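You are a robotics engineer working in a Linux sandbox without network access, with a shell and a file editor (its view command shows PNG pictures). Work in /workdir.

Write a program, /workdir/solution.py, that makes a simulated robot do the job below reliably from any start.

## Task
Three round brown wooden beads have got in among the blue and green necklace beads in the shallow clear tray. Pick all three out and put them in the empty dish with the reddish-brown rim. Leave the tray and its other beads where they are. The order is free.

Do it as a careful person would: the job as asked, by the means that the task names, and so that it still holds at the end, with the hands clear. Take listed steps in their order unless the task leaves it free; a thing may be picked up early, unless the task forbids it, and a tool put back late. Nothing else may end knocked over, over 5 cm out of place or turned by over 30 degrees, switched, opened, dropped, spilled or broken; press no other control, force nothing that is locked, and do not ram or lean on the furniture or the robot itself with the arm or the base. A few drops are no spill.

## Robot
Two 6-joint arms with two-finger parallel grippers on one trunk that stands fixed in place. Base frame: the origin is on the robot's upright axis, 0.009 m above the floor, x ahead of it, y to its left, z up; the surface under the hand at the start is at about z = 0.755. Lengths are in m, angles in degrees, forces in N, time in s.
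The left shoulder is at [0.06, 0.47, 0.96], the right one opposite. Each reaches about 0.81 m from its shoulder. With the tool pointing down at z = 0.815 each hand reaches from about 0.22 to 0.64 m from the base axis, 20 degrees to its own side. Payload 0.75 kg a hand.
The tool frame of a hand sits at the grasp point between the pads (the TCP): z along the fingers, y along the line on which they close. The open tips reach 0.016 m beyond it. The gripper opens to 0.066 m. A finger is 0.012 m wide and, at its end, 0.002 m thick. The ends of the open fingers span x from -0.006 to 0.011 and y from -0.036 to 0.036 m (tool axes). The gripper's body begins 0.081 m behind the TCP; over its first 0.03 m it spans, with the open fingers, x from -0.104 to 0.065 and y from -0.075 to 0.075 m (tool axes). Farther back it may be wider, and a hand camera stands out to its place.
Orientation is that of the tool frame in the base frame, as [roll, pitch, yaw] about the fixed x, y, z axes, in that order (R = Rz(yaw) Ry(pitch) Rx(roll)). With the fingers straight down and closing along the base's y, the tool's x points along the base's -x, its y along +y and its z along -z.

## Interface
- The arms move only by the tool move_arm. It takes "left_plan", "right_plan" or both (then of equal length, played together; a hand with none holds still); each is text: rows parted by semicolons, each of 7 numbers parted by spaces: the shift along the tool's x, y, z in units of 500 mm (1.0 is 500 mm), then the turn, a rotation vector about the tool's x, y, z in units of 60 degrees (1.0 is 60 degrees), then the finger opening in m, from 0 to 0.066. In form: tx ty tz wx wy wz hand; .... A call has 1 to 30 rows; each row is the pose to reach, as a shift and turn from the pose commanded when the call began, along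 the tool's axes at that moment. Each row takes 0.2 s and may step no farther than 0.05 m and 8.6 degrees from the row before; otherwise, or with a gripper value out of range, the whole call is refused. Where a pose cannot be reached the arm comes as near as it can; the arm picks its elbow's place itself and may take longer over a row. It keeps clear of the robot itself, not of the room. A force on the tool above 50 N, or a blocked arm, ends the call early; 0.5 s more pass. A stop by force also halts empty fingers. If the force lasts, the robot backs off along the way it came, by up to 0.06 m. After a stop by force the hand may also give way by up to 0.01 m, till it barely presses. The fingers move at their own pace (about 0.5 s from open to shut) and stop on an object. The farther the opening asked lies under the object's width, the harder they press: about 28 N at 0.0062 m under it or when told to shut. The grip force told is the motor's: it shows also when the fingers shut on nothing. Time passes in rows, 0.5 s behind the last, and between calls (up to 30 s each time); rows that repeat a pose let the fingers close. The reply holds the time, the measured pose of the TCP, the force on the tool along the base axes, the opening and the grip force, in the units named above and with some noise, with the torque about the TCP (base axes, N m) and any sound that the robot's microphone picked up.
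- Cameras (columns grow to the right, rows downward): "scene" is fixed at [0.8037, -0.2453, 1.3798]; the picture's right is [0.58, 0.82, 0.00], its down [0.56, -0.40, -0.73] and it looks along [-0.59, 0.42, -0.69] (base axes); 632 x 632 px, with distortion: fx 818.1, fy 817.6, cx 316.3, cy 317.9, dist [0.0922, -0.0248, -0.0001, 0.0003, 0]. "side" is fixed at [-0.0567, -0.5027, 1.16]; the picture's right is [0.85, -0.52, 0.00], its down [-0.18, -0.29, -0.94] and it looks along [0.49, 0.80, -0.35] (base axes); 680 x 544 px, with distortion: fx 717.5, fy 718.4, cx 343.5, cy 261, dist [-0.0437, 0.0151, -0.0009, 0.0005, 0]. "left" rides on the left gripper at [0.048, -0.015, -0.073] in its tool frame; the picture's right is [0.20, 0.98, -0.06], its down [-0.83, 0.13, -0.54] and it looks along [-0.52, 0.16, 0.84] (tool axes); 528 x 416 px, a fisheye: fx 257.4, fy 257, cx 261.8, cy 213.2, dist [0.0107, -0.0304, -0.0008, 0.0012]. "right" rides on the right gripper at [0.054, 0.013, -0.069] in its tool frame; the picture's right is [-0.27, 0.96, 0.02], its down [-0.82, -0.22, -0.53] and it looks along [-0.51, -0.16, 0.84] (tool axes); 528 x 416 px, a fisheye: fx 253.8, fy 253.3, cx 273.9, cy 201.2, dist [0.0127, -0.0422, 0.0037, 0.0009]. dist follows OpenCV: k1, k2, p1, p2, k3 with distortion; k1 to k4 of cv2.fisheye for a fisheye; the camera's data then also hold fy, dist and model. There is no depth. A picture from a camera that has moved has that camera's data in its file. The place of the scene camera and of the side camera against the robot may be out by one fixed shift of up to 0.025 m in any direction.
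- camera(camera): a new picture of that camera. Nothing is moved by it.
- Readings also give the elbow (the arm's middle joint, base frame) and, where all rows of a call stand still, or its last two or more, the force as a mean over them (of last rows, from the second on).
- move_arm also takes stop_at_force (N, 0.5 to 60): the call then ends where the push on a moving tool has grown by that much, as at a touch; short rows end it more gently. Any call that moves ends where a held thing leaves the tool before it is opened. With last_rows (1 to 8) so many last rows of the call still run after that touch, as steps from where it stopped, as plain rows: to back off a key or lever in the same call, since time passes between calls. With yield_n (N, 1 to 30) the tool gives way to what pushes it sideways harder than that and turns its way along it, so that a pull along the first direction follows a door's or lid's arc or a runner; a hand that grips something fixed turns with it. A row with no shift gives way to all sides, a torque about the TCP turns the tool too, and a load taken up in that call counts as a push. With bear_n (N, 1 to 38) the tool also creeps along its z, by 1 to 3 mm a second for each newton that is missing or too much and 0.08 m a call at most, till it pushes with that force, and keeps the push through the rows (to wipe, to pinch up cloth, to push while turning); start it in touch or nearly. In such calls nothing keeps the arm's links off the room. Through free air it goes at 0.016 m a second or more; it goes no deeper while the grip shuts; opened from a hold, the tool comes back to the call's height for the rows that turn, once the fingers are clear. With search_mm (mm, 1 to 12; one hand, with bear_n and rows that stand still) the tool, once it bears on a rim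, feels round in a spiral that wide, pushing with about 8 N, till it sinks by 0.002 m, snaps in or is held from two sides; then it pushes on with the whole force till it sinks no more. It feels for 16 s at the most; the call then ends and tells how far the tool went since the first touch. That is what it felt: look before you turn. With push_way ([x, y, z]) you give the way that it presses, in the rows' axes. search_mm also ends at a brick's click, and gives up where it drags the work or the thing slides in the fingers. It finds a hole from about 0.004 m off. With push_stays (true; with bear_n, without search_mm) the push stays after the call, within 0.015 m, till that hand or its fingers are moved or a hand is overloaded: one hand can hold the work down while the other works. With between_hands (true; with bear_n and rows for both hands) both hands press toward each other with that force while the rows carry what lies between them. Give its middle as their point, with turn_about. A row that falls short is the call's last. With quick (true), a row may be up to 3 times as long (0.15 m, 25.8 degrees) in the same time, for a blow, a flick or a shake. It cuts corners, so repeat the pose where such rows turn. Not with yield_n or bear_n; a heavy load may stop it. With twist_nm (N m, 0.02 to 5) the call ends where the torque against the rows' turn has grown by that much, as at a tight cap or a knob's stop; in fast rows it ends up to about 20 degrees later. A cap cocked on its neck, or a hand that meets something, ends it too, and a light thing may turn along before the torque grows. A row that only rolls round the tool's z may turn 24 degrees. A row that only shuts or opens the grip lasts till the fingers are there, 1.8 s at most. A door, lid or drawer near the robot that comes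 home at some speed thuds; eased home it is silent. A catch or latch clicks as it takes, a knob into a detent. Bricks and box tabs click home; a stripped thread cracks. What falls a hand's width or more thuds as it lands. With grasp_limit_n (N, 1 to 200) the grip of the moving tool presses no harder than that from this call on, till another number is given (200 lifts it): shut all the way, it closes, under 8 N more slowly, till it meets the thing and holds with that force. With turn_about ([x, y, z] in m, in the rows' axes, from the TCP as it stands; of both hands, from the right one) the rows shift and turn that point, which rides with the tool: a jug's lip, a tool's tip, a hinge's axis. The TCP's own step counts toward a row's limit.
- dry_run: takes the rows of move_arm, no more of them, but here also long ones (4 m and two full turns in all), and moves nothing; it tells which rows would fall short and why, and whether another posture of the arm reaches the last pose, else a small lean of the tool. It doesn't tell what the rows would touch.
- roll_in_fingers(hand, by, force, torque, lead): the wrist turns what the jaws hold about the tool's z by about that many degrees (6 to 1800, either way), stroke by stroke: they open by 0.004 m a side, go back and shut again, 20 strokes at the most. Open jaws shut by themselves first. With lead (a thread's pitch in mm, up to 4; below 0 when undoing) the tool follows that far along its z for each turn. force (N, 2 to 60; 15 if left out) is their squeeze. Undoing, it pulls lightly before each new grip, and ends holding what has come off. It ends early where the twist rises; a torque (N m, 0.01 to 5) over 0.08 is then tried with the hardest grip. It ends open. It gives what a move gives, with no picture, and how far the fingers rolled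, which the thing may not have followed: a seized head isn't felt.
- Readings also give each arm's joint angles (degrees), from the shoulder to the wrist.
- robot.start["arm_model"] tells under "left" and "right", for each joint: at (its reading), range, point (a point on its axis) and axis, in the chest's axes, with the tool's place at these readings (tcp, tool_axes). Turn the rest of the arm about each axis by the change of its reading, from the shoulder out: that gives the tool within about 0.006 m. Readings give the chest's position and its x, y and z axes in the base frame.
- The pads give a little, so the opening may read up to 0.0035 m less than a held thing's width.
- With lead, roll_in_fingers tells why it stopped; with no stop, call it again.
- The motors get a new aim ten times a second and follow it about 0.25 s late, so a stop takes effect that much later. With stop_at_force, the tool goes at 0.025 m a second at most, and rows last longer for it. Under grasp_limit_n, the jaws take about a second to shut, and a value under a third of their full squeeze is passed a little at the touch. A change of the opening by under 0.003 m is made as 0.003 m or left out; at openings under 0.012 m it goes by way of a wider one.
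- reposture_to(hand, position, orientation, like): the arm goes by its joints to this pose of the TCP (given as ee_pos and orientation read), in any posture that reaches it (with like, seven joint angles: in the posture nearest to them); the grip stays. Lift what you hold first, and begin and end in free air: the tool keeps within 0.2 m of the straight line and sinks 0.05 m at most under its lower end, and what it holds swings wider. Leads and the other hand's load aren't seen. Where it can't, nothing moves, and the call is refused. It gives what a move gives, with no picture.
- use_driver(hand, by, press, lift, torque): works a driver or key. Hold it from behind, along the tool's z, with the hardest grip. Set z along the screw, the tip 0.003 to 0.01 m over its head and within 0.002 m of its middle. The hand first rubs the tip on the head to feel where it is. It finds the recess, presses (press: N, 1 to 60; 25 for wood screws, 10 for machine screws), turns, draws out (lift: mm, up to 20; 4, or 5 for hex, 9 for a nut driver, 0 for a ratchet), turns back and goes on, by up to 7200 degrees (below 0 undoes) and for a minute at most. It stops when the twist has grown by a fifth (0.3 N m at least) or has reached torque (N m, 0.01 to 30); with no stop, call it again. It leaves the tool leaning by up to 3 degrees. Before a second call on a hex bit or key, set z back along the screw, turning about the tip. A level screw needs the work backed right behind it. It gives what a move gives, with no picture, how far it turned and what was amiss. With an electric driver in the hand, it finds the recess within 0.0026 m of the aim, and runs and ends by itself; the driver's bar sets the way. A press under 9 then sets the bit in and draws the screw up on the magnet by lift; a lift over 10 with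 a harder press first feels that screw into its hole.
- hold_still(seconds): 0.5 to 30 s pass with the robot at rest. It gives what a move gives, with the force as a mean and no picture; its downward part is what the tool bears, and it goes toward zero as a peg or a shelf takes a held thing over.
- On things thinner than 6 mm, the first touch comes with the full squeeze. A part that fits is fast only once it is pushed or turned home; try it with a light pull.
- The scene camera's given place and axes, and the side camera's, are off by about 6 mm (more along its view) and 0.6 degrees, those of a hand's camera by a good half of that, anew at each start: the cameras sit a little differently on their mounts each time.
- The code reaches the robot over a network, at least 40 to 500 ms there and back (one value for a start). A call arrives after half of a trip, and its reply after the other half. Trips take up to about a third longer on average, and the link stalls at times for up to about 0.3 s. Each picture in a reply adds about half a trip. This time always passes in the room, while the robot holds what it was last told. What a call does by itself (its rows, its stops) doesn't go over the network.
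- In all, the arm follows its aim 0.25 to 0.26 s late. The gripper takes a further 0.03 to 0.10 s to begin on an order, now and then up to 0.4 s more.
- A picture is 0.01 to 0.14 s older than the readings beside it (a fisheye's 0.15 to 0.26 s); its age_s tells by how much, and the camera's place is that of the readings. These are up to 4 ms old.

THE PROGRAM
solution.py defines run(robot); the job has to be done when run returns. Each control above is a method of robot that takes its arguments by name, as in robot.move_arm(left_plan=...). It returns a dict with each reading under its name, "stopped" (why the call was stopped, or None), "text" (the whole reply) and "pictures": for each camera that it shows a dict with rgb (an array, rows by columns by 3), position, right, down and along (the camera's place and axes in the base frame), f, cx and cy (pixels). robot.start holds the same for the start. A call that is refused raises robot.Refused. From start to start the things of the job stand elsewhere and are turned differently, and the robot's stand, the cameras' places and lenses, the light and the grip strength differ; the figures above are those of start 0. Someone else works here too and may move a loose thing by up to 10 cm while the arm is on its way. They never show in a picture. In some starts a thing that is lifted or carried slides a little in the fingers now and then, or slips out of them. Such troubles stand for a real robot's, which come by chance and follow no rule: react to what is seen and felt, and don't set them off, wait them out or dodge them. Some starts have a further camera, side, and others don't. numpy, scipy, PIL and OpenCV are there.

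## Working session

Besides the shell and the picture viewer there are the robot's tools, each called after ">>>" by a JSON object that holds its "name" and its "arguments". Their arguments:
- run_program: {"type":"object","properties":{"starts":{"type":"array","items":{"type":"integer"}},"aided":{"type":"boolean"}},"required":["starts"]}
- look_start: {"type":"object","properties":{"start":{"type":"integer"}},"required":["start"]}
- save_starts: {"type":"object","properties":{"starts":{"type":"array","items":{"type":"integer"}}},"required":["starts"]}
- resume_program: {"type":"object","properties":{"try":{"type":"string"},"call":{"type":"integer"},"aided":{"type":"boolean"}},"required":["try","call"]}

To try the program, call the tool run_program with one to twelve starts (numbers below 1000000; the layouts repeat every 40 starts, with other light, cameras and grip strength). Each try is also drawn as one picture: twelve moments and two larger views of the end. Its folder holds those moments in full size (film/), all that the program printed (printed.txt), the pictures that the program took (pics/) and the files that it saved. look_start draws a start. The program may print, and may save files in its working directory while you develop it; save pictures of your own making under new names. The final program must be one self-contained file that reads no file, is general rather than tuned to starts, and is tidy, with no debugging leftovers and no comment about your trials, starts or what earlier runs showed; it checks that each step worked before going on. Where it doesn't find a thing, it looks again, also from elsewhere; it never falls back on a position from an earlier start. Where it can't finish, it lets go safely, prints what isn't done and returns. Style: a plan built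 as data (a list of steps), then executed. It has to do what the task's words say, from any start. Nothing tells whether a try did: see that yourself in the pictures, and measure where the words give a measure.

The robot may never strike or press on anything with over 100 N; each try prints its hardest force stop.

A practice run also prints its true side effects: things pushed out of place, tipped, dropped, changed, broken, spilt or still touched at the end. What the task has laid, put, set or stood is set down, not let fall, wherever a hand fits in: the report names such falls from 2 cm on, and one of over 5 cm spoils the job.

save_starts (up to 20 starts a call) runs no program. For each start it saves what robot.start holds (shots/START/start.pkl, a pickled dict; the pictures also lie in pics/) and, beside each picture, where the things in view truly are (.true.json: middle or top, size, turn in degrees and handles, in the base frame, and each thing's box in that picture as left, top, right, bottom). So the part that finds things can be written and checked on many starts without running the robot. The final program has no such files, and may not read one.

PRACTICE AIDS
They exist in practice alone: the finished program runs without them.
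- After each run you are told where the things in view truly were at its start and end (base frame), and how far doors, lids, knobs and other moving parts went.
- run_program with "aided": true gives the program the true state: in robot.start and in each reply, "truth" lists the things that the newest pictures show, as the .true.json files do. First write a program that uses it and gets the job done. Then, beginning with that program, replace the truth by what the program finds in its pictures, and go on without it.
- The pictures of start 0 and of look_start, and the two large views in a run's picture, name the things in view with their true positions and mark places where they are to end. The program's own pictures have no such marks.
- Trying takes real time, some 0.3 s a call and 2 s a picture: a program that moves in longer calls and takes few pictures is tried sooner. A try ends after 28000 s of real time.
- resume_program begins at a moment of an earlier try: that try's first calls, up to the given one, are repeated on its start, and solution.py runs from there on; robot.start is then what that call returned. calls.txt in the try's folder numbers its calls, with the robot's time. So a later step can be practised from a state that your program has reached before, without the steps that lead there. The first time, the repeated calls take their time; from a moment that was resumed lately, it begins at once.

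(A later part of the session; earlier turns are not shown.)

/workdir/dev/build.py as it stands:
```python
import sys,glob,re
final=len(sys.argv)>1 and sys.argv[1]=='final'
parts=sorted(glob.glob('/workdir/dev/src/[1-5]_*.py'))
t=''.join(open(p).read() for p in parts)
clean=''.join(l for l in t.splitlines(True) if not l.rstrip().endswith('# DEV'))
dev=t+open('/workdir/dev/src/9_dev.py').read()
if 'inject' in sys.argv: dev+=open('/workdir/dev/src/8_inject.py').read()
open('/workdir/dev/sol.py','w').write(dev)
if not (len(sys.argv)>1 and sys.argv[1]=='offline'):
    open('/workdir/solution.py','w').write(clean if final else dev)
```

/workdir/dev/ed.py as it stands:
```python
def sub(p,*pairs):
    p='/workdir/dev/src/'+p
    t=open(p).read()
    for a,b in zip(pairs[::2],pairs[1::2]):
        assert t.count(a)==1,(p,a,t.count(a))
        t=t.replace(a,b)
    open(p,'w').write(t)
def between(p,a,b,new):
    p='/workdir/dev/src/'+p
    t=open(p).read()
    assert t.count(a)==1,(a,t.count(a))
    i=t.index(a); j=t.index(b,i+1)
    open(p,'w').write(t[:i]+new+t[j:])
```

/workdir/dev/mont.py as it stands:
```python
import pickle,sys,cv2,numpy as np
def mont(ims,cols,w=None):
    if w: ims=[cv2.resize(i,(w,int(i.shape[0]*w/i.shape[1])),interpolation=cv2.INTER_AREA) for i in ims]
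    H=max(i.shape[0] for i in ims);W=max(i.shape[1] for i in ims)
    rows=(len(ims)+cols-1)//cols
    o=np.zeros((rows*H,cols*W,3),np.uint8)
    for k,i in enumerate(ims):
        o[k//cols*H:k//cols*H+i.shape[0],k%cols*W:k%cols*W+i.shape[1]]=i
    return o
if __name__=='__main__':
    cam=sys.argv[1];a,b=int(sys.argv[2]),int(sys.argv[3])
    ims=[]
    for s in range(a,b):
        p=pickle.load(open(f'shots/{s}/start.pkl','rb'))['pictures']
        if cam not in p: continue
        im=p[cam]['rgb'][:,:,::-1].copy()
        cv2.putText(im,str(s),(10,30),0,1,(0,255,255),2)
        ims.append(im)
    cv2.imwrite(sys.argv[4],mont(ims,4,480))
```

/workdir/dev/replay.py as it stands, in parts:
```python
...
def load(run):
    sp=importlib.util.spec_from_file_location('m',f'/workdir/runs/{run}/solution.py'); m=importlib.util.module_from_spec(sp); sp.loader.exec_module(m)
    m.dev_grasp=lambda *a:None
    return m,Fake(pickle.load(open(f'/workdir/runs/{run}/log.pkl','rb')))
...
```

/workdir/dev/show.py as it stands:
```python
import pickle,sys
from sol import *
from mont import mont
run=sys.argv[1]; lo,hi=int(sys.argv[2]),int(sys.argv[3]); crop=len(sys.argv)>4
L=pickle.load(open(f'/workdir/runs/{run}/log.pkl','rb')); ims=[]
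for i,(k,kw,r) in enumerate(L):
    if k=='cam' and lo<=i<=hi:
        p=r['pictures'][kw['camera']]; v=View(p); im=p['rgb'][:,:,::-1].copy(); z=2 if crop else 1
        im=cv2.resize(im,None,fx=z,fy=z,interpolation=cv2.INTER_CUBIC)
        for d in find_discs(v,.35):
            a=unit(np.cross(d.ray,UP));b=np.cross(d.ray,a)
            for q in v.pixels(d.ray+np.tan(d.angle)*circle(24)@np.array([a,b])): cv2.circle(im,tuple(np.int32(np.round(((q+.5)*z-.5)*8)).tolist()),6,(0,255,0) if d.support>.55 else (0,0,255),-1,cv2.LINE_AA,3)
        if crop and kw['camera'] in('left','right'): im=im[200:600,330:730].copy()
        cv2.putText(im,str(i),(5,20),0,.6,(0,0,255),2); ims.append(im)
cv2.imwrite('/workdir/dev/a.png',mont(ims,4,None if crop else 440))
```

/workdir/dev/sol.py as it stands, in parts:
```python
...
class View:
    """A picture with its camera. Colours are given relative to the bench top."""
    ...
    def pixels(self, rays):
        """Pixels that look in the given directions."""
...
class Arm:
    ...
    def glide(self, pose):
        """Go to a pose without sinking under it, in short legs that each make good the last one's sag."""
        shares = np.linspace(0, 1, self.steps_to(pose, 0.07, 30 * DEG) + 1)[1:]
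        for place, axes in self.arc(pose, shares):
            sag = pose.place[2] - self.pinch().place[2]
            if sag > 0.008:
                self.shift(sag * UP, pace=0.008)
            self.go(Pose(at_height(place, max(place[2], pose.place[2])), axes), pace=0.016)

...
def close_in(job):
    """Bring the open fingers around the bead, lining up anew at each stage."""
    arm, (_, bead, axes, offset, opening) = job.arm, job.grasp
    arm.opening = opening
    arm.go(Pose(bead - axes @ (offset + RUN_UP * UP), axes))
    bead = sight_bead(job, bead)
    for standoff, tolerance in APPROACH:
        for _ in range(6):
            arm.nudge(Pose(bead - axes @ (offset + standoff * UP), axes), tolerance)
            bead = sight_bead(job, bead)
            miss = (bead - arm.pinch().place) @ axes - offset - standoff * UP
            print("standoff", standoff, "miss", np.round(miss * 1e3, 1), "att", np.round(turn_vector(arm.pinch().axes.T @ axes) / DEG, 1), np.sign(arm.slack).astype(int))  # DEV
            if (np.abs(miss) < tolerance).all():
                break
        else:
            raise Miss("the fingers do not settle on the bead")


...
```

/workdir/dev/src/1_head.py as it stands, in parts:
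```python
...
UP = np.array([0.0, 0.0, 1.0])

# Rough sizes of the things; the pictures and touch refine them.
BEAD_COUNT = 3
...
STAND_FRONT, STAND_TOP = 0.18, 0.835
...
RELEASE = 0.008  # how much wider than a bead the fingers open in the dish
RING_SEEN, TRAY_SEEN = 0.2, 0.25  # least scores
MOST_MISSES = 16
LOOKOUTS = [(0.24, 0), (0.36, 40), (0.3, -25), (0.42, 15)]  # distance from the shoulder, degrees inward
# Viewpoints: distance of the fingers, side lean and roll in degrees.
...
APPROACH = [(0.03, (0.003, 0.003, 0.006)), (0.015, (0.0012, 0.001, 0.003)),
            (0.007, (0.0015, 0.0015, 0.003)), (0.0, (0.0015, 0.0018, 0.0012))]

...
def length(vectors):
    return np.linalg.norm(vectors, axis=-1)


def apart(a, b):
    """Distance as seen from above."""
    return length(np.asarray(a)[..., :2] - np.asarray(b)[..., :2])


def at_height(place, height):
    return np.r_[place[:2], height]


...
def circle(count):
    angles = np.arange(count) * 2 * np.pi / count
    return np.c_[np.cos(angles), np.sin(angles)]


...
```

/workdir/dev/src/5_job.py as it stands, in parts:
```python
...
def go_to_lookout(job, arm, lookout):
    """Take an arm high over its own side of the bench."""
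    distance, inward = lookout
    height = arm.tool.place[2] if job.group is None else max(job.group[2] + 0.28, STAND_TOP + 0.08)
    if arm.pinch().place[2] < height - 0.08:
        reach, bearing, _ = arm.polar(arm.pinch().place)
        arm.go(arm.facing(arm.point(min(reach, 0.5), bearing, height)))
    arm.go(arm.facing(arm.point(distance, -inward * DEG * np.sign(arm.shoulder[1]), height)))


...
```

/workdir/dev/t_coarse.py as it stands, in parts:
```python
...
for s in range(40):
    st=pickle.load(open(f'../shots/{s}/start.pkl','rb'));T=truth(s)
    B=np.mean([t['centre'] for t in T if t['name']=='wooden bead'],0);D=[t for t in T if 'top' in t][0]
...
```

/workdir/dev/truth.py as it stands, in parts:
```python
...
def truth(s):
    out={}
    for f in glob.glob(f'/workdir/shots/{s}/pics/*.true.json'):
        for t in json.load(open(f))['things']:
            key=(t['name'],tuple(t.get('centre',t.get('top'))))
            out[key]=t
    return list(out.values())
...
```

>>> {"name": "run_program", "arguments": {"starts": [6,10,12,18]}}

```text
start 6: the program ran to its end; ended at 539 s after 318 calls; force stops 0; side effects: none; picture: runs/010_start6/film.png
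truly, at the start (base frame, m): wooden bead middle [0.399, 0.418, 0.735], turned -139.0 degrees; sorting dish top [0.359, 0.09, 0.729], turned 162.0 degrees; wooden bead middle [0.438, 0.419, 0.735], turned -27.0 degrees; wooden bead middle [0.432, 0.398, 0.735], turned 154.0 degrees; bead tray middle [0.422, 0.417, 0.733], turned -100.0 degrees; sorting dish middle [0.359, 0.09, 0.738], turned 162.0 degrees; large pearl bead middle [0.285, 0.512, 0.735], turned 96.0 degrees; faceted bead middle [0.403, 0.453, 0.731], turned -77.0 degrees; large pearl bead middle [0.276, 0.519, 0.735], turned 170.0 degrees; large pearl bead middle [0.288, 0.534, 0.735], turned -116.0 degrees; large pearl bead middle [0.266, 0.514, 0.735], turned 59.0 degrees; large pearl bead middle [0.277, 0.53, 0.735], turned -79.0 degrees; pearl dish middle [0.274, 0.523, 0.738], turned -15.0 degrees; large pearl bead middle [0.267, 0.525, 0.735], turned -42.0 degrees; large pearl bead middle [0.279, 0.541, 0.735], turned 22.0 degrees; large pearl bead middle [0.257, 0.52, 0.735], turned 96.0 degrees
truly, at the end (base frame, m): wooden bead middle [0.376, 0.072, 0.738], turned 150.0 degrees; sorting dish top [0.363, 0.088, 0.729], turned 163.0 degrees; wooden bead middle [0.351, 0.096, 0.738], turned -42.0 degrees; wooden bead middle [0.379, 0.095, 0.738], turned 127.0 degrees; bead tray middle [0.418, 0.418, 0.733], turned -100.0 degrees; large pearl bead middle [0.285, 0.512, 0.735], turned 96.0 degrees; large pearl bead middle [0.276, 0.519, 0.735], turned 170.0 degrees; large pearl bead middle [0.266, 0.514, 0.735], turned 59.0 degrees; large pearl bead middle [0.288, 0.534, 0.735], turned -116.0 degrees; large pearl bead middle [0.277, 0.53, 0.735], turned -79.0 degrees; large pearl bead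 middle [0.267, 0.525, 0.735], turned -42.0 degrees; large pearl bead middle [0.257, 0.52, 0.735], turned 96.0 degrees; pearl dish middle [0.274, 0.523, 0.738], turned -15.0 degrees; large pearl bead middle [0.279, 0.541, 0.735], turned 22.0 degrees; large pearl bead middle [0.268, 0.536, 0.735], turned 59.0 degrees; large pearl bead middle [0.258, 0.531, 0.735], turned 22.0 degrees
truly, parts that move: arm of the pliers turns from 0 (shut) to 30 (open) degrees: -0 at the start, -0 to -0 on the way, -0 at the end; leaf of the tweezers turns from 0 (shut) to 5 (open) degrees: -0 at the start, -0 to -0 on the way, -0 at the end
Done: all three wooden beads lie in the dish.
SUMMARY calls 316 time 539.4 cpu 28 ['INJECT tray [-0.0322 -0.084   0.    ]', '31 close in: the bead is no longer where it was', '62 carry: there is no bead between the fingers', '139 lift: there is no bead between the fingers', 'INJECT dish [0.0778 0.0452 0.    ]', '211 carry: there is no bead between the fingers', '217 survey: the hand camera does not see the beads', '219 survey: the hand camera does not see the beads', '233 survey: the hand camera does not see the beads', '235 survey: the hand camera does not see the beads']

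start 10: the program ran to its end; ended at 698 s after 357 calls; force stops 0; side effects: bead wood on the floor; picture: runs/010_start10/film.png
truly, at the start (base frame, m): wooden bead middle [0.559, -0.023, 0.765], turned 104.0 degrees; sorting dish top [0.277, -0.135, 0.759], turned 158.0 degrees; wooden bead middle [0.53, -0.049, 0.765], turned 104.0 degrees; wooden bead middle [0.521, -0.029, 0.765], turned 104.0 degrees; bead tray middle [0.54, -0.037, 0.762], turned 121.0 degrees; sorting dish middle [0.277, -0.135, 0.768], turned 158.0 degrees; faceted bead middle [0.466, -0.346, 0.762], turned -70.0 degrees; pearl bead middle [0.476, -0.339, 0.761], turned -171.0 degrees; oval bead middle [0.477, -0.349, 0.764], turned -107.0 degrees; speckled bead middle [0.49, -0.335, 0.761], turned 4.0 degrees; pearl bead middle [0.484, -0.34, 0.761], turned 41.0 degrees; pearl bead middle [0.486, -0.347, 0.761], turned 115.0 degrees; beading line middle [0.51, -0.115, 0.758]; pearl bead middle [0.492, -0.343, 0.761], turned 78.0 degrees; pearl bead middle [0.498, -0.338, 0.761], turned 152.0 degrees; crystal bead middle [0.478, -0.358, 0.761], turned -33.0 degrees
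truly, at the end (base frame, m): sorting dish top [0.279, -0.132, 0.759], turned 158.0 degrees; wooden bead middle [0.275, -0.126, 0.768], turned 104.0 degrees; wooden bead middle [0.272, -0.147, 0.769], turned 82.0 degrees; bead tray middle [0.542, -0.037, 0.762], turned 121.0 degrees; lid middle [0.581, 0.592, 0.939], turned -66.0 degrees; pearl bead middle [0.472, -0.396, 0.761], turned -144.0 degrees; tweezers middle [0.508, -0.48, 0.761], turned -30.0 degrees; leaf of the tweezers middle [0.505, -0.472, 0.761], turned to -0.0 degrees (shut 0.0, open 5.0); crystal bead middle [0.485, -0.389, 0.761], turned -144.0 degrees; faceted bead middle [0.466, -0.346, 0.762], turned -70.0 degrees; bead box middle [0.484, -0.364, 0.77], turned -144.0 degrees; crystal bead middle [0.478, -0.358, 0.761], turned -33.0 degrees; oval bead middle [0.477, -0.349, 0.764], turned -107.0 degrees; faceted bead middle [0.497, -0.382, 0.762], turned -144.0 degrees; arm of the pliers middle [0.507, -0.552, 0.76], turned to 0.0 degrees (shut 0.0, open 30.0); speckled bead middle [0.486, -0.356, 0.761], turned -33.0 degrees
truly, parts that move: leaf of the tweezers turns from 0 (shut) to 5 (open) degrees: -0 at the start, -0 to -0 on the way, -0 at the end; arm of the pliers turns from 0 (shut) to 30 (open) degrees: 0 at the start, 0 to 0 on the way, 0 at the end; tare key of the scale slides from 0 (shut) to 1 (open) mm: -0 at the start, -0 to -0 on the way, -0 at the end; power key of the scale slides from 0 (shut) to 1 (open) mm: -0 at the start, -0 to -0 on the way, -0 at the end
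Not done: 1 of the wooden beads are not in the dish.
SUMMARY calls 355 time 698.0 cpu 31 ['INJECT tray [-0.0055 -0.0898  0.    ]', '30 close in: the bead is no longer where it was', '70 carry: there is no bead between the fingers', '144 close in: the fingers do not settle on the bead', '184 lift: there is no bead between the fingers', 'INJECT dish [-0.0333  0.0836  0.    ]', "call 264: ['heard: thud']", '264 carry: there is no bead between the fingers', '270 survey: the hand camera does not see the beads', '272 survey: the hand camera does not see the beads', '286 survey: the hand camera does not see the beads', '288 survey: the hand camera does not see the beads', '302 survey: the hand camera does not see the beads', '304 survey: the hand camera does not see the beads', '319 survey: the hand camera does not see the beads', '321 survey: the hand camera does not see the beads', '335 survey: the hand camera does not see the beads', '337 survey: the hand camera does not see the beads', '351 survey: the hand camera does not see the beads']

start 12: the program ran to its end; ended at 560 s after 330 calls; force stops 0; side effects: none; picture: runs/010_start12/film.png
truly, at the start (base frame, m): wooden bead middle [0.406, 0.036, 0.739], turned 128.0 degrees; sorting dish top [0.314, -0.133, 0.733], turned 81.0 degrees; wooden bead middle [0.406, 0.084, 0.739], turned -21.0 degrees; wooden bead middle [0.428, 0.068, 0.739], turned -31.0 degrees; bead tray middle [0.408, 0.06, 0.737], turned -14.0 degrees; large pearl bead middle [0.386, 0.232, 0.739], turned 51.0 degrees; large pearl bead middle [0.374, 0.247, 0.739], turned 14.0 degrees; large pearl bead middle [0.385, 0.243, 0.739], turned 125.0 degrees; large pearl bead middle [0.372, 0.258, 0.739], turned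 51.0 degrees; large pearl bead middle [0.382, 0.254, 0.739], turned -87.0 degrees; large pearl bead middle [0.393, 0.251, 0.739], turned -124.0 degrees; pearl dish middle [0.386, 0.248, 0.742], turned -60.0 degrees; large pearl bead middle [0.403, 0.246, 0.739], turned -161.0 degrees; large pearl bead middle [0.38, 0.266, 0.739], turned -23.0 degrees; large pearl bead middle [0.391, 0.262, 0.739], turned 14.0 degrees; large pearl bead middle [0.402, 0.258, 0.739], turned -23.0 degrees
truly, at the end (base frame, m): wooden bead middle [0.324, -0.152, 0.742], turned 164.0 degrees; sorting dish top [0.315, -0.132, 0.733], turned 81.0 degrees; wooden bead middle [0.32, -0.119, 0.742], turned -165.0 degrees; wooden bead middle [0.293, -0.132, 0.741], turned -72.0 degrees; bead tray middle [0.412, 0.057, 0.737], turned -16.0 degrees; power key of the scale middle [0.375, 0.444, 0.747], slid to -0.0 (shut 0.0, open 0.001); lid middle [0.512, 0.659, 0.903], turned -108.0 degrees; tare key of the scale middle [0.38, 0.376, 0.747], slid to -0.0 (shut 0.0, open 0.001); bead scale middle [0.421, 0.413, 0.74], turned -86.0 degrees; bottle of distilled water middle [0.512, 0.659, 0.818], turned -108.0 degrees; large pearl bead middle [0.389, 0.273, 0.739], turned 88.0 degrees; large pearl bead middle [0.38, 0.266, 0.739], turned -23.0 degrees; large pearl bead middle [0.4, 0.269, 0.739], turned 162.0 degrees; large pearl bead middle [0.372, 0.258, 0.739], turned 51.0 degrees; start key of the ultrasonic cleaner middle [0.608, 0.543, 0.831], slid to -0.0 (shut 0.0, open 0.001); large pearl bead middle [0.391, 0.262, 0.739], turned 14.0 degrees
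truly, parts that move: power key of the scale slides from 0 (shut) to 1 (open) mm: -0 at the start, -0 to -0 on the way, -0 at the end; tare key of the scale slides from 0 (shut) to 1 (open) mm: -0 at the start, -0 to -0 on the way, -0 at the end; start key of the ultrasonic cleaner slides from 0 (shut) to 1 (open) mm: -0 at the start, -0 to -0 on the way, -0 at the end
Done: all three wooden beads lie in the dish.
SUMMARY calls 328 time 560.1 cpu 25 ['INJECT tray [ 0.0899 -0.0051  0.    ]', '28 close in: injected', '63 carry: there is no bead between the fingers', '149 lift: there is no bead between the fingers', 'INJECT dish [0.0583 0.0686 0.    ]', '212 survey: the hand camera does not see the beads', '214 survey: the hand camera does not see the beads', '272 carry: there is no bead between the fingers']

start 18: the program ran to its end; ended at 548 s after 327 calls; force stops 0; side effects: none; picture: runs/010_start18/film.png
truly, at the start (base frame, m): wooden bead middle [0.446, 0.046, 0.735], turned 63.0 degrees; sorting dish top [0.279, -0.179, 0.729], turned -13.0 degrees; wooden bead middle [0.428, 0.09, 0.735], turned -141.0 degrees; wooden bead middle [0.473, 0.074, 0.735], turned -159.0 degrees; bead tray middle [0.452, 0.069, 0.732], turned -23.0 degrees; faceted bead middle [0.382, -0.231, 0.731], turned 21.0 degrees; pearl bead middle [0.392, -0.231, 0.73], turned 58.0 degrees; pearl bead middle [0.388, -0.238, 0.73], turned 105.0 degrees; pearl bead middle [0.401, -0.234, 0.73], turned 31.0 degrees; pearl bead middle [0.38, -0.24, 0.73], turned -117.0 degrees; speckled bead middle [0.378, -0.248, 0.731], turned 95.0 degrees; pearl bead middle [0.386, -0.246, 0.73], turned 169.0 degrees; crystal bead middle [0.393, -0.244, 0.73],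 turned 95.0 degrees; pearl bead middle [0.401, -0.242, 0.73], turned -43.0 degrees; bead box middle [0.407, -0.254, 0.739], turned -53.0 degrees; speckled bead middle [0.399, -0.251, 0.731], turned 58.0 degrees
truly, at the end (base frame, m): wooden bead middle [0.266, -0.159, 0.738], turned -173.0 degrees; sorting dish top [0.289, -0.177, 0.729], turned -13.0 degrees; wooden bead middle [0.311, -0.179, 0.738], turned -130.0 degrees; wooden bead middle [0.282, -0.193, 0.738], turned -147.0 degrees; bead tray middle [0.448, 0.069, 0.732], turned -22.0 degrees; lid middle [0.546, 0.586, 0.89], turned -38.0 degrees; power key of the scale middle [0.399, 0.415, 0.743], slid to -0.0 (shut 0.0, open 0.001); chain-nose pliers middle [0.391, -0.464, 0.729], turned -47.0 degrees; tweezers middle [0.349, -0.383, 0.73], turned -26.0 degrees; arm of the pliers middle [0.398, -0.438, 0.729], turned to 0.0 degrees (shut 0.0, open 30.0); leaf of the tweezers middle [0.345, -0.376, 0.73], turned to -0.0 degrees (shut 0.0, open 5.0); tare key of the scale middle [0.399, 0.347, 0.743], slid to -0.0 (shut 0.0, open 0.001); bead scale middle [0.443, 0.381, 0.736], turned -90.0 degrees; bottle of distilled water middle [0.546, 0.586, 0.81], turned -38.0 degrees; faceted bead middle [0.389, -0.272, 0.731], turned 21.0 degrees; pearl bead middle [0.382, -0.262, 0.73], turned -80.0 degrees
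truly, parts that move: arm of the pliers turns from 0 (shut) to 30 (open) degrees: 0 at the start, 0 to 0 on the way, 0 at the end; leaf of the tweezers turns from 0 (shut) to 5 (open) degrees: -0 at the start, -0 to -0 on the way, -0 at the end; power key of the scale slides from 0 (shut) to 1 (open) mm: -0 at the start, -0 to -0 on the way, -0 at the end; tare key of the scale slides from 0 (shut) to 1 (open) mm: -0 at the start, -0 to -0 on the way, -0 at the end; lid of the jewel box turns from 0 (shut) to 100 (open) degrees: -0 at the start, -0 to -0 on the way, -0 at the end; drawer of the jewel box slides from 0 (shut) to 64 (open) mm: 0 at the start, 0 to 0 on the way, -0 at the end
Done: all three wooden beads lie in the dish.
SUMMARY calls 325 time 548.1 cpu 27 ['INJECT tray [0.0745 0.0506 0.    ]', '30 close in: the bead is no longer where it was', '63 carry: there is no bead between the fingers', '136 close in: the fingers do not settle on the bead', '168 lift: there is no bead between the fingers', 'INJECT dish [ 0.0875 -0.0209  0.    ]', '242 carry: there is no bead between the fingers', '248 survey: the place is out of reach', '248 survey: the place is out of reach']
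```

```bash
cd /workdir/dev; cat > t_drop.py <<'E'
import pickle,sys,re,numpy as np
for run in sys.argv[1:]:
    L=pickle.load(open(f'/workdir/runs/{run}/log.pkl','rb')); print('##',run)
    T=open(f'/workdir/runs/{run}/debug.txt').read().split('\n')
    for n,l in enumerate(T):
        if 'no bead between' in l or 'left the tool' in l and not l.startswith('!!'):
            c=int(T[n+1].split()[-1]); h='left' if 'left_plan' in L[c][1] else 'right'
            p=[x for x in L[:c] if x[0]=='move'][-1]
            print(c,l[:6],'from',p[2][h+'_ee_pos'],'to',L[c][2][h+'_ee_pos'],L[c][2][h+'_orientation'])
            for m in T[n+1:]:
                if m.startswith(('nearby','group','fit',' [','tray','survey:','rings')): print('      ',m[:130 if m.startswith('rings') else 45])
                if m.startswith('tray'): break
E
python t_drop.py 010_start6 010_start10 010_start12 010_start18 | grep -v "^       rings" | awk '/^      /{gsub("^ *",""); printf "| %s ",$0; next}{printf "\n%s\n   ",$0}'
```

```text
## 010_start6
   
62 carry: from [0.4378, 0.3373, 0.7962] to [0.4355, 0.2797, 0.7932] [176.8, 2.4, 113.5]
   | nearby [0.4071 0.3912 0.7253] | nearby [0.4093 0.3922 0.7253] | fit [[0.3824 0.417  0.725 ] | [0.4231 0.341  0.724 ] | [0.4208 0.4193 0.7246]] w 16.36 [-0.      2. | tray score 0.49 small 12 
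139 lift:  from [0.4338, 0.4145, 0.7519] to [0.4349, 0.4146, 0.772] [179.2, 10.8, -161.2]
   | nearby [0.4026 0.4178 0.7264] | fit [[0.3826 0.417  0.7262] | [0.4204 0.4202 0.7258]] w 16.20 [-0.      2. | tray score 0.49 small 12 
211 carry: from [0.416, 0.3662, 0.7946] to [0.4219, 0.3044, 0.7921] [178.5, 3.9, 145.9]
   | survey: the hand camera does not see the bead | survey: the hand camera does not see the bead | group [0.4059 0.3108 0.7265] dish Ring(middle | survey: the hand camera does not see the bead | survey: the hand camera does not see the bead | group [ 0.5517 -0.335   0.7265] dish Ring(mid | nearby [ 0.5627 -0.3353  0.728 ] | nearby [ 0.5642 -0.3374  0.728 ] | [ 4.3931  4.3208 -6.1731 -1.1004  4.6844 -2. | fit [[ 0.5703 -0.3425  0.7393]] w 17.49 [ 0.  | nearby [ 0.5699 -0.3425  0.7393] | fit [[ 0.5703 -0.3425  0.739 ]] w 17.51 [ 0.  | tray score 0.14 small 0 
## 010_start10
   
70 carry: from [0.4529, -0.0391, 0.824] to [0.3921, -0.061, 0.8224] [-171.5, 4.7, -86.2]
   | nearby [ 0.5024 -0.0267  0.7676] | nearby [ 0.5039 -0.0256  0.7676] | fit [[ 0.4424 -0.0325  0.7666] | [ 0.5215 -0.0347  0.7664] | [ 0.549  -0.008   0.7661]] w 16.72 [ 0.0008  | tray score 0.61 small 15 
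184 lift:  from [0.53, -0.0376, 0.7869] to [0.5301, -0.0343, 0.8127] [-162.9, 27.9, -161.7]
   | nearby [ 0.5418 -0.0158  0.7672] | fit [[ 0.5339 -0.0232  0.7664] | [ 0.5506 -0.0073  0.7671]] w 17.35 [ 0.0008  | tray score 0.61 small 15 
264 carry: from [0.4995, -0.0289, 0.823] to [0.4409, -0.044, 0.821] [-177.2, 15.4, -134.2]
   | survey: the hand camera does not see the bead | survey: the hand camera does not see the bead | group [ 0.4333 -0.0351  0.7671] dish Ring(mid | survey: the hand camera does not see the bead | survey: the hand camera does not see the bead | group [ 0.4333 -0.0351  0.7671] dish Ring(mid | survey: the hand camera does not see the bead | survey: the hand camera does not see the bead | group [ 0.4333 -0.0351  0.7671] dish Ring(mid | survey: the hand camera does not see the bead | survey: the hand camera does not see the bead | group [ 0.4333 -0.0351  0.7671] dish Ring(mid | survey: the hand camera does not see the bead | survey: the hand camera does not see the bead | group [ 0.4333 -0.0351  0.7671] dish Ring(mid | survey: the hand camera does not see the bead 
## 010_start12
   
63 carry: from [0.4181, 0.0217, 0.7959] to [0.4015, -0.02, 0.7956] [-168.6, 4.0, -161.8]
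   | nearby [0.4033 0.0621 0.7346] | nearby [0.4013 0.0622 0.7346] | fit [[0.4011 0.0378 0.7349] | [0.4019 0.0862 0.735 ]] w 16.79 [-0.      0. | tray score 0.48 small 13 
149 lift:  from [0.4026, 0.0748, 0.7494] to [0.4008, 0.0748, 0.7717] [-174.8, -16.7, 72.4]
   | nearby [0.4024 0.086  0.735 ] | fit [[0.4021 0.0862 0.7355]] w 16.71 [-0.     | tray score 0.50 small 13 
272 carry: from [0.415, -0.1456, 0.7968] to [0.3548, -0.137, 0.7969] [178.7, -1.1, -132.0]
   | nearby [ 0.4216 -0.1401  0.7392] | nearby [ 0.4213 -0.1411  0.7392] | fit [[ 0.4212 -0.1411  0.7396]] w 16.55 [-0.  | tray score 0.14 small 0 
## 010_start18
   
63 carry: from [0.4471, 0.0115, 0.7933] to [0.4171, -0.0454, 0.7923] [175.9, 18.1, 95.8]
   | nearby [0.4429 0.0365 0.7354] | nearby [0.4449 0.0353 0.7354] | fit [[ 0.441   0.0452  0.7363] | [ 0.4234  0.0887  0.736 ] | [ 0.4685 -0.0278  0.7361]] w 17.02 [-0.      | tray score 0.51 small 13 
168 lift:  from [0.4418, 0.0429, 0.7489] to [0.4413, 0.0434, 0.7668] [176.5, 20.9, 63.1]
   | nearby [0.4351 0.0643 0.7367] | fit [[0.4275 0.0853 0.7368] | [0.4433 0.0425 0.7368]] w 16.93 [-0.      0. | tray score 0.51 small 12 
242 carry: from [0.4119, 0.0311, 0.7929] to [0.3954, -0.0218, 0.7904] [167.8, 7.2, 53.9]
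   | nearby [ 0.6143 -0.19    0.7369] | survey: the place is out of reach | survey: the place is out of reach | group [ 0.6095 -0.1893  0.7369] dish Ring(mid | nearby [ 0.6143 -0.1882  0.736 ] | nearby [ 0.6152 -0.1892  0.732 ] | fit [[ 0.6066 -0.1927  0.7359]] w 17.31 [ 0.  | nearby [ 0.6065 -0.1926  0.7359] | fit [[ 0.6065 -0.1927  0.7362]] w 17.34 [ 0.  | tray score 0.14 small 0 
```

View /workdir/runs/010_start10/film.png

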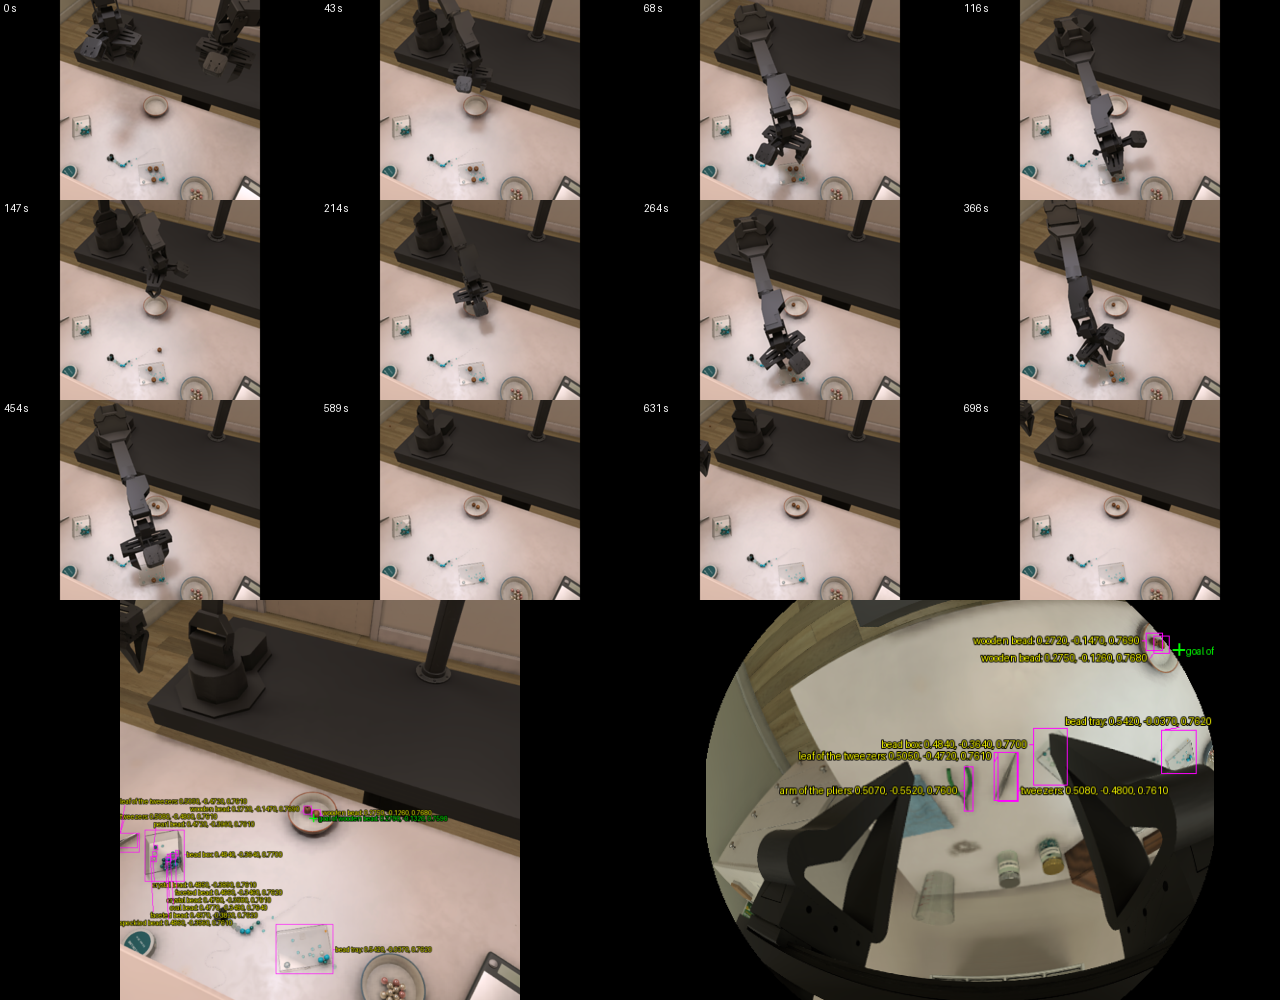

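```bash
cd /workdir/dev; for s in 10 18; do grep -B19 "do not settle" ../runs/010_start$s/debug.txt | cut -c1-130; done; python show.py 010_start10 132 146 crop; cp a.png b.png;  python show.py 010_start18 124 138 crop; python -c "
import cv2,numpy as np
cv2.imwrite('a.png',cv2.resize(np.vstack([cv2.imread('b.png')[:800],cv2.imread('a.png')[:800]]),None,fx=.75,fy=.75,interpolation=cv2.INTER_AREA))"
```

```text
in dish Ring(middle=array([ 0.2713, -0.1237,  0.7818]), radius=np.float64(0.050350021448591985), score=0.9468824863433838) [array(
== survey 120
nearby [ 0.5354 -0.0214  0.7664]
sightings [[0, 1], [0, 1], [0, 1]]
fit [[ 0.5212 -0.0349  0.7674]
 [ 0.5488 -0.0083  0.7671]] w 16.99 [ 0.0008  0.3187 -1.0154  4.3951  0.8217 -0.7696] [-0.0353 -0.4405  0.416 ] scatter 0.74
tray score 0.59 small 16
== choose a grasp 128
grasp cost 0.62 [ 12.   6. -20.] [2. 0. 0.] open 25.0
grasp cost 1.30 [24. -0. 10.] [0. 0. 0.] open 25.0
room [1.8, 2.0, 1000.0]
== close in 128
    sight [-0.1 -0.4 -0.3]     sight [0.1 0.2 0.1] standoff 0.03 miss [-1.6 -0.2 -1.2] att [ 0.4 -0.3 -0.1] [ 1  1 -1  1  1  1]
    sight [-0.  -0.1 -0. ] standoff 0.015 miss [-1.5 -1.   0. ] att [ 0.5 -0.6 -0.1] [ 1  1 -1  1  1  1]
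    sight [-0.  -0.1 -0.1] standoff 0.015 miss [-0.4 -1.  -0.2] att [ 0.4 -0.4  0.1] [ 1  1 -1  1  1 -1]
    sight [-0.  -0.1 -0. ] standoff 0.015 miss [1.4 1.1 0. ] att [-0.  -0.3  0.3] [ 1  1 -1 -1  1  1]
    sight [0.  0.1 0.1] standoff 0.015 miss [-2.9 -0.  -5.5] att [ 0.2 -0.9 -0.2] [ 1  1 -1 -1  1  1]
    sight [ 0.  -0.1 -0.1] standoff 0.015 miss [ 1.8 -0.   4. ] att [ 0.2 -0.7  0. ] [ 1  1 -1 -1  1 -1]
    sight [0.1 0.  0. ] standoff 0.015 miss [1.7 0.6 2. ] att [-0.1 -0.6  0.2] [ 1  1 -1 -1  1 -1]
close in: the fingers do not settle on the bead
sightings [[0, 1], [0, 1], [0, 1]]
fit [[0.4243 0.0885 0.7366]
 [0.442  0.045  0.7367]] w 16.86 [-0.      0.5126 -1.1088 -0.6163  1.2097 -1.2353] [ 0.2402 -0.2017  0.036 ] scatter 0.18
tray score 0.52 small 12
== choose a grasp 114
grasp cost 0.49 [ -8.   0. -10.] [ 0.   0.  -1.5] open 24.9
grasp cost 0.57 [ 12. -18.  70.] [0. 0. 0.] open 22.5
room [2.9, 3.5, 1000.0]
== close in 114
    sight [-0.2  1.  -0.1]     sight [-0.1 -0.4  0. ] standoff 0.03 miss [3.6 1.3 4.7] att [-0.4  0.1  0.1] [-1  1 -1  1 -1  1]
    sight [-0.   0.1 -0. ] standoff 0.03 miss [0.3 0.1 1.2] att [-0.3 -0.9  0.1] [-1  1 -1  1  1 -1]
    sight [-0.  -0.1 -0. ] standoff 0.015 miss [0.5 0.2 1.1] att [-0.2 -1.3  0.1] [-1  1 -1  1 -1 -1]
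    sight [ 0.1 -0.   0. ] standoff 0.007 miss [-1.  -0.  -1.9] att [-0.1 -2.1 -0.2] [-1  1 -1  1 -1 -1]
    sight [-0.1  0.3 -0.1] standoff 0.0 miss [-2.6 -0.2 -1.5] att [ 0.1 -2.7 -0.1] [-1  1 -1  1 -1  1]
    sight [ 1.8 -2.1  1. ] standoff 0.0 miss [-2.3 -0.2 -2.6] att [-0.  -2.1  0. ] [-1  1 -1  1 -1  1]
    sight [ 1.1 -1.4  0.6] standoff 0.0 miss [-1.  -0.5 -3.1] att [-0.  -1.6  0.2] [-1  1 -1  1 -1 -1]
    sight [ 0.   0.3 -0. ] standoff 0.0 miss [-1.8 -1.  -1.9] att [-0.2 -1.8  0.1] [-1  1 -1  1  1 -1]
    sight [-0.2 -0.1 -0. ] standoff 0.0 miss [1.4 0.2 2.3] att [-0.5 -1.3  0.1] [-1  1 -1  1  1 -1]
    sight [ 0.   0.1 -0. ] standoff 0.0 miss [0.6 0.1 1.3] att [-0.5 -1.7  0.1] [-1  1 -1  1  1 -1]
close in: the fingers do not settle on the bead
```

View /workdir/dev/a.png

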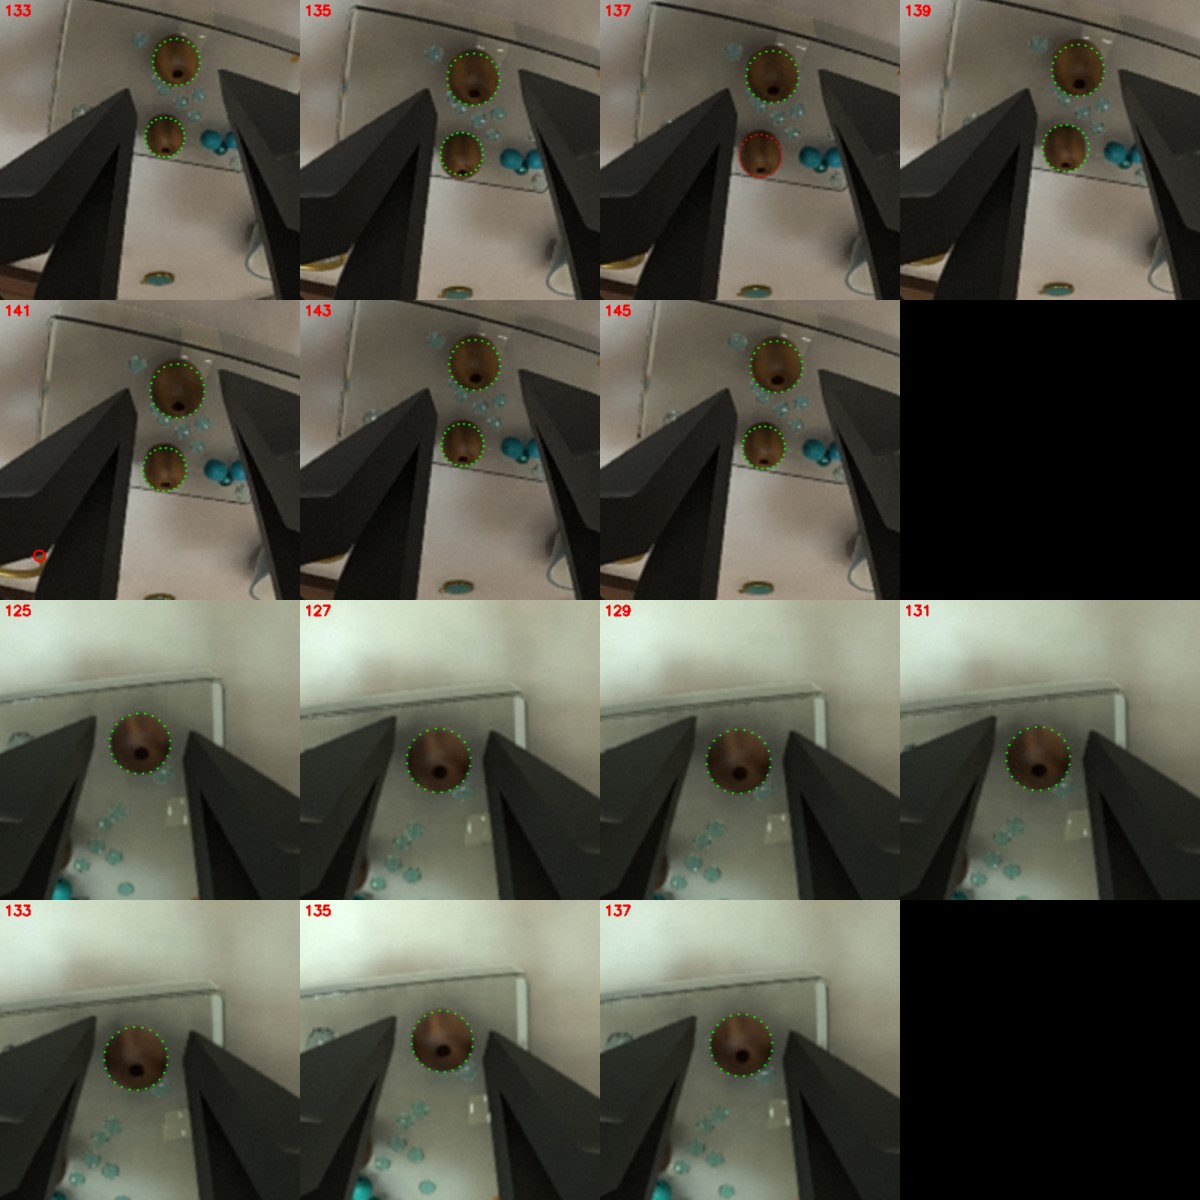

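```bash
cd /workdir/dev; python - <<'E'
from ed import *
sub('5_job.py','''        for _ in range(6):
            arm.nudge''','''        for lenience in np.linspace(1, 1.8, 7):
            arm.nudge''','(np.abs(miss) < tolerance).all()','(np.abs(miss) / lenience < tolerance).all()')
sub('1_head.py','(0.0, (0.0015, 0.0018, 0.0012))','(0.0, (0.0018, 0.0018, 0.0012))','RING_SEEN, TRAY_SEEN = 0.2, 0.25','RING_SEEN, TRAY_SEEN = 0.2, 0.33')
sub('3_arm.py','axes), pace=0.016)','axes), pace=0.009)')
E
python build.py; cat > t_map.py <<'E'
import pickle,sys
from sol import *
from truth import truth
from mont import mont
ims=[]
for s in range(int(sys.argv[1]),int(sys.argv[2])):
    st=pickle.load(open(f'../shots/{s}/start.pkl','rb'));T=truth(s)
    B=np.mean([t['centre'] for t in T if t['name']=='wooden bead'],0);D=np.array([t for t in T if 'top' in t][0]['top'])
    h=min(('left','right'),key=lambda h:apart(st[h+'_ee_pos'],B-[.12,0,0])); 
    p=st['pictures']['side' if 'side' in st['pictures'] else h]; v=View(p); im=p['rgb'][:,:,::-1].copy()
    for c in (B,D):
        for q in v.pixels(at_height(c,D[2])+np.c_[circle(60)*.17,np.zeros(60)]-v.place): cv2.circle(im,tuple(np.int32(q).tolist()),1,(0,0,255),-1)
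    c=v.pixels(B+.04*UP-v.place); w=.42*v.f/length(B-v.place); k=200/w
    im=cv2.warpAffine(im,np.array([[k,0,200-k*c[0]],[0,k,140-k*c[1]]]),(400,240)); cv2.putText(im,str(s),(5,20),0,.6,(0,0,255),2); ims.append(im)
cv2.imwrite('a.png',mont(ims,4))
E
python t_map.py 0 20
```

```text
(no output)
```

View /workdir/dev/a.png

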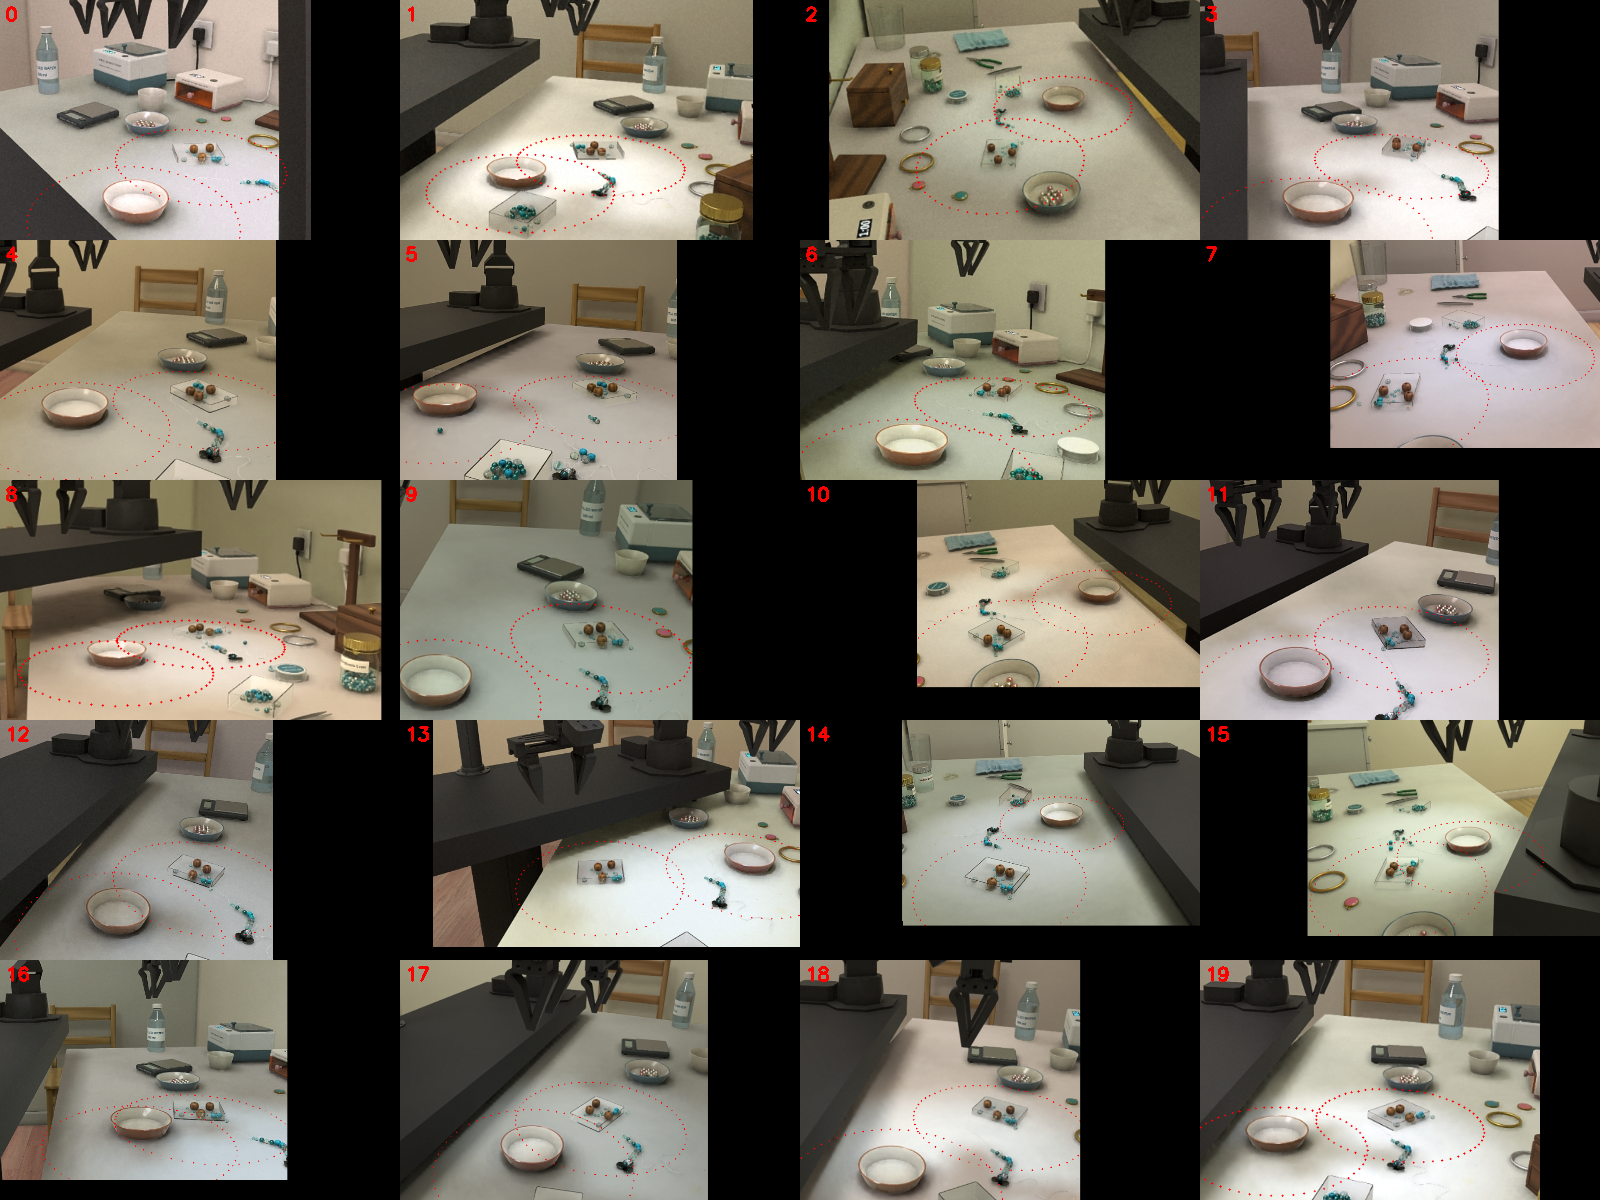

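```bash
cd /workdir/dev; python - <<'E'
from ed import *
sub('5_job.py','''    height = arm.tool.place[2] if job.group is None else max(job.group[2] + 0.28, STAND_TOP + 0.08)
''','''    height = arm.tool.place[2]
    if job.group is not None:
        height = max(job.group[2] - min(job.level_shift, 0) + LOOKOUT_HEIGHT, STAND_TOP + 0.08)
''')
sub('1_head.py','''LOOKOUTS = [''','''LOOKOUT_HEIGHT = 0.28
LOOKOUTS = [''')
E
python build.py
```

```text
(no output)
```

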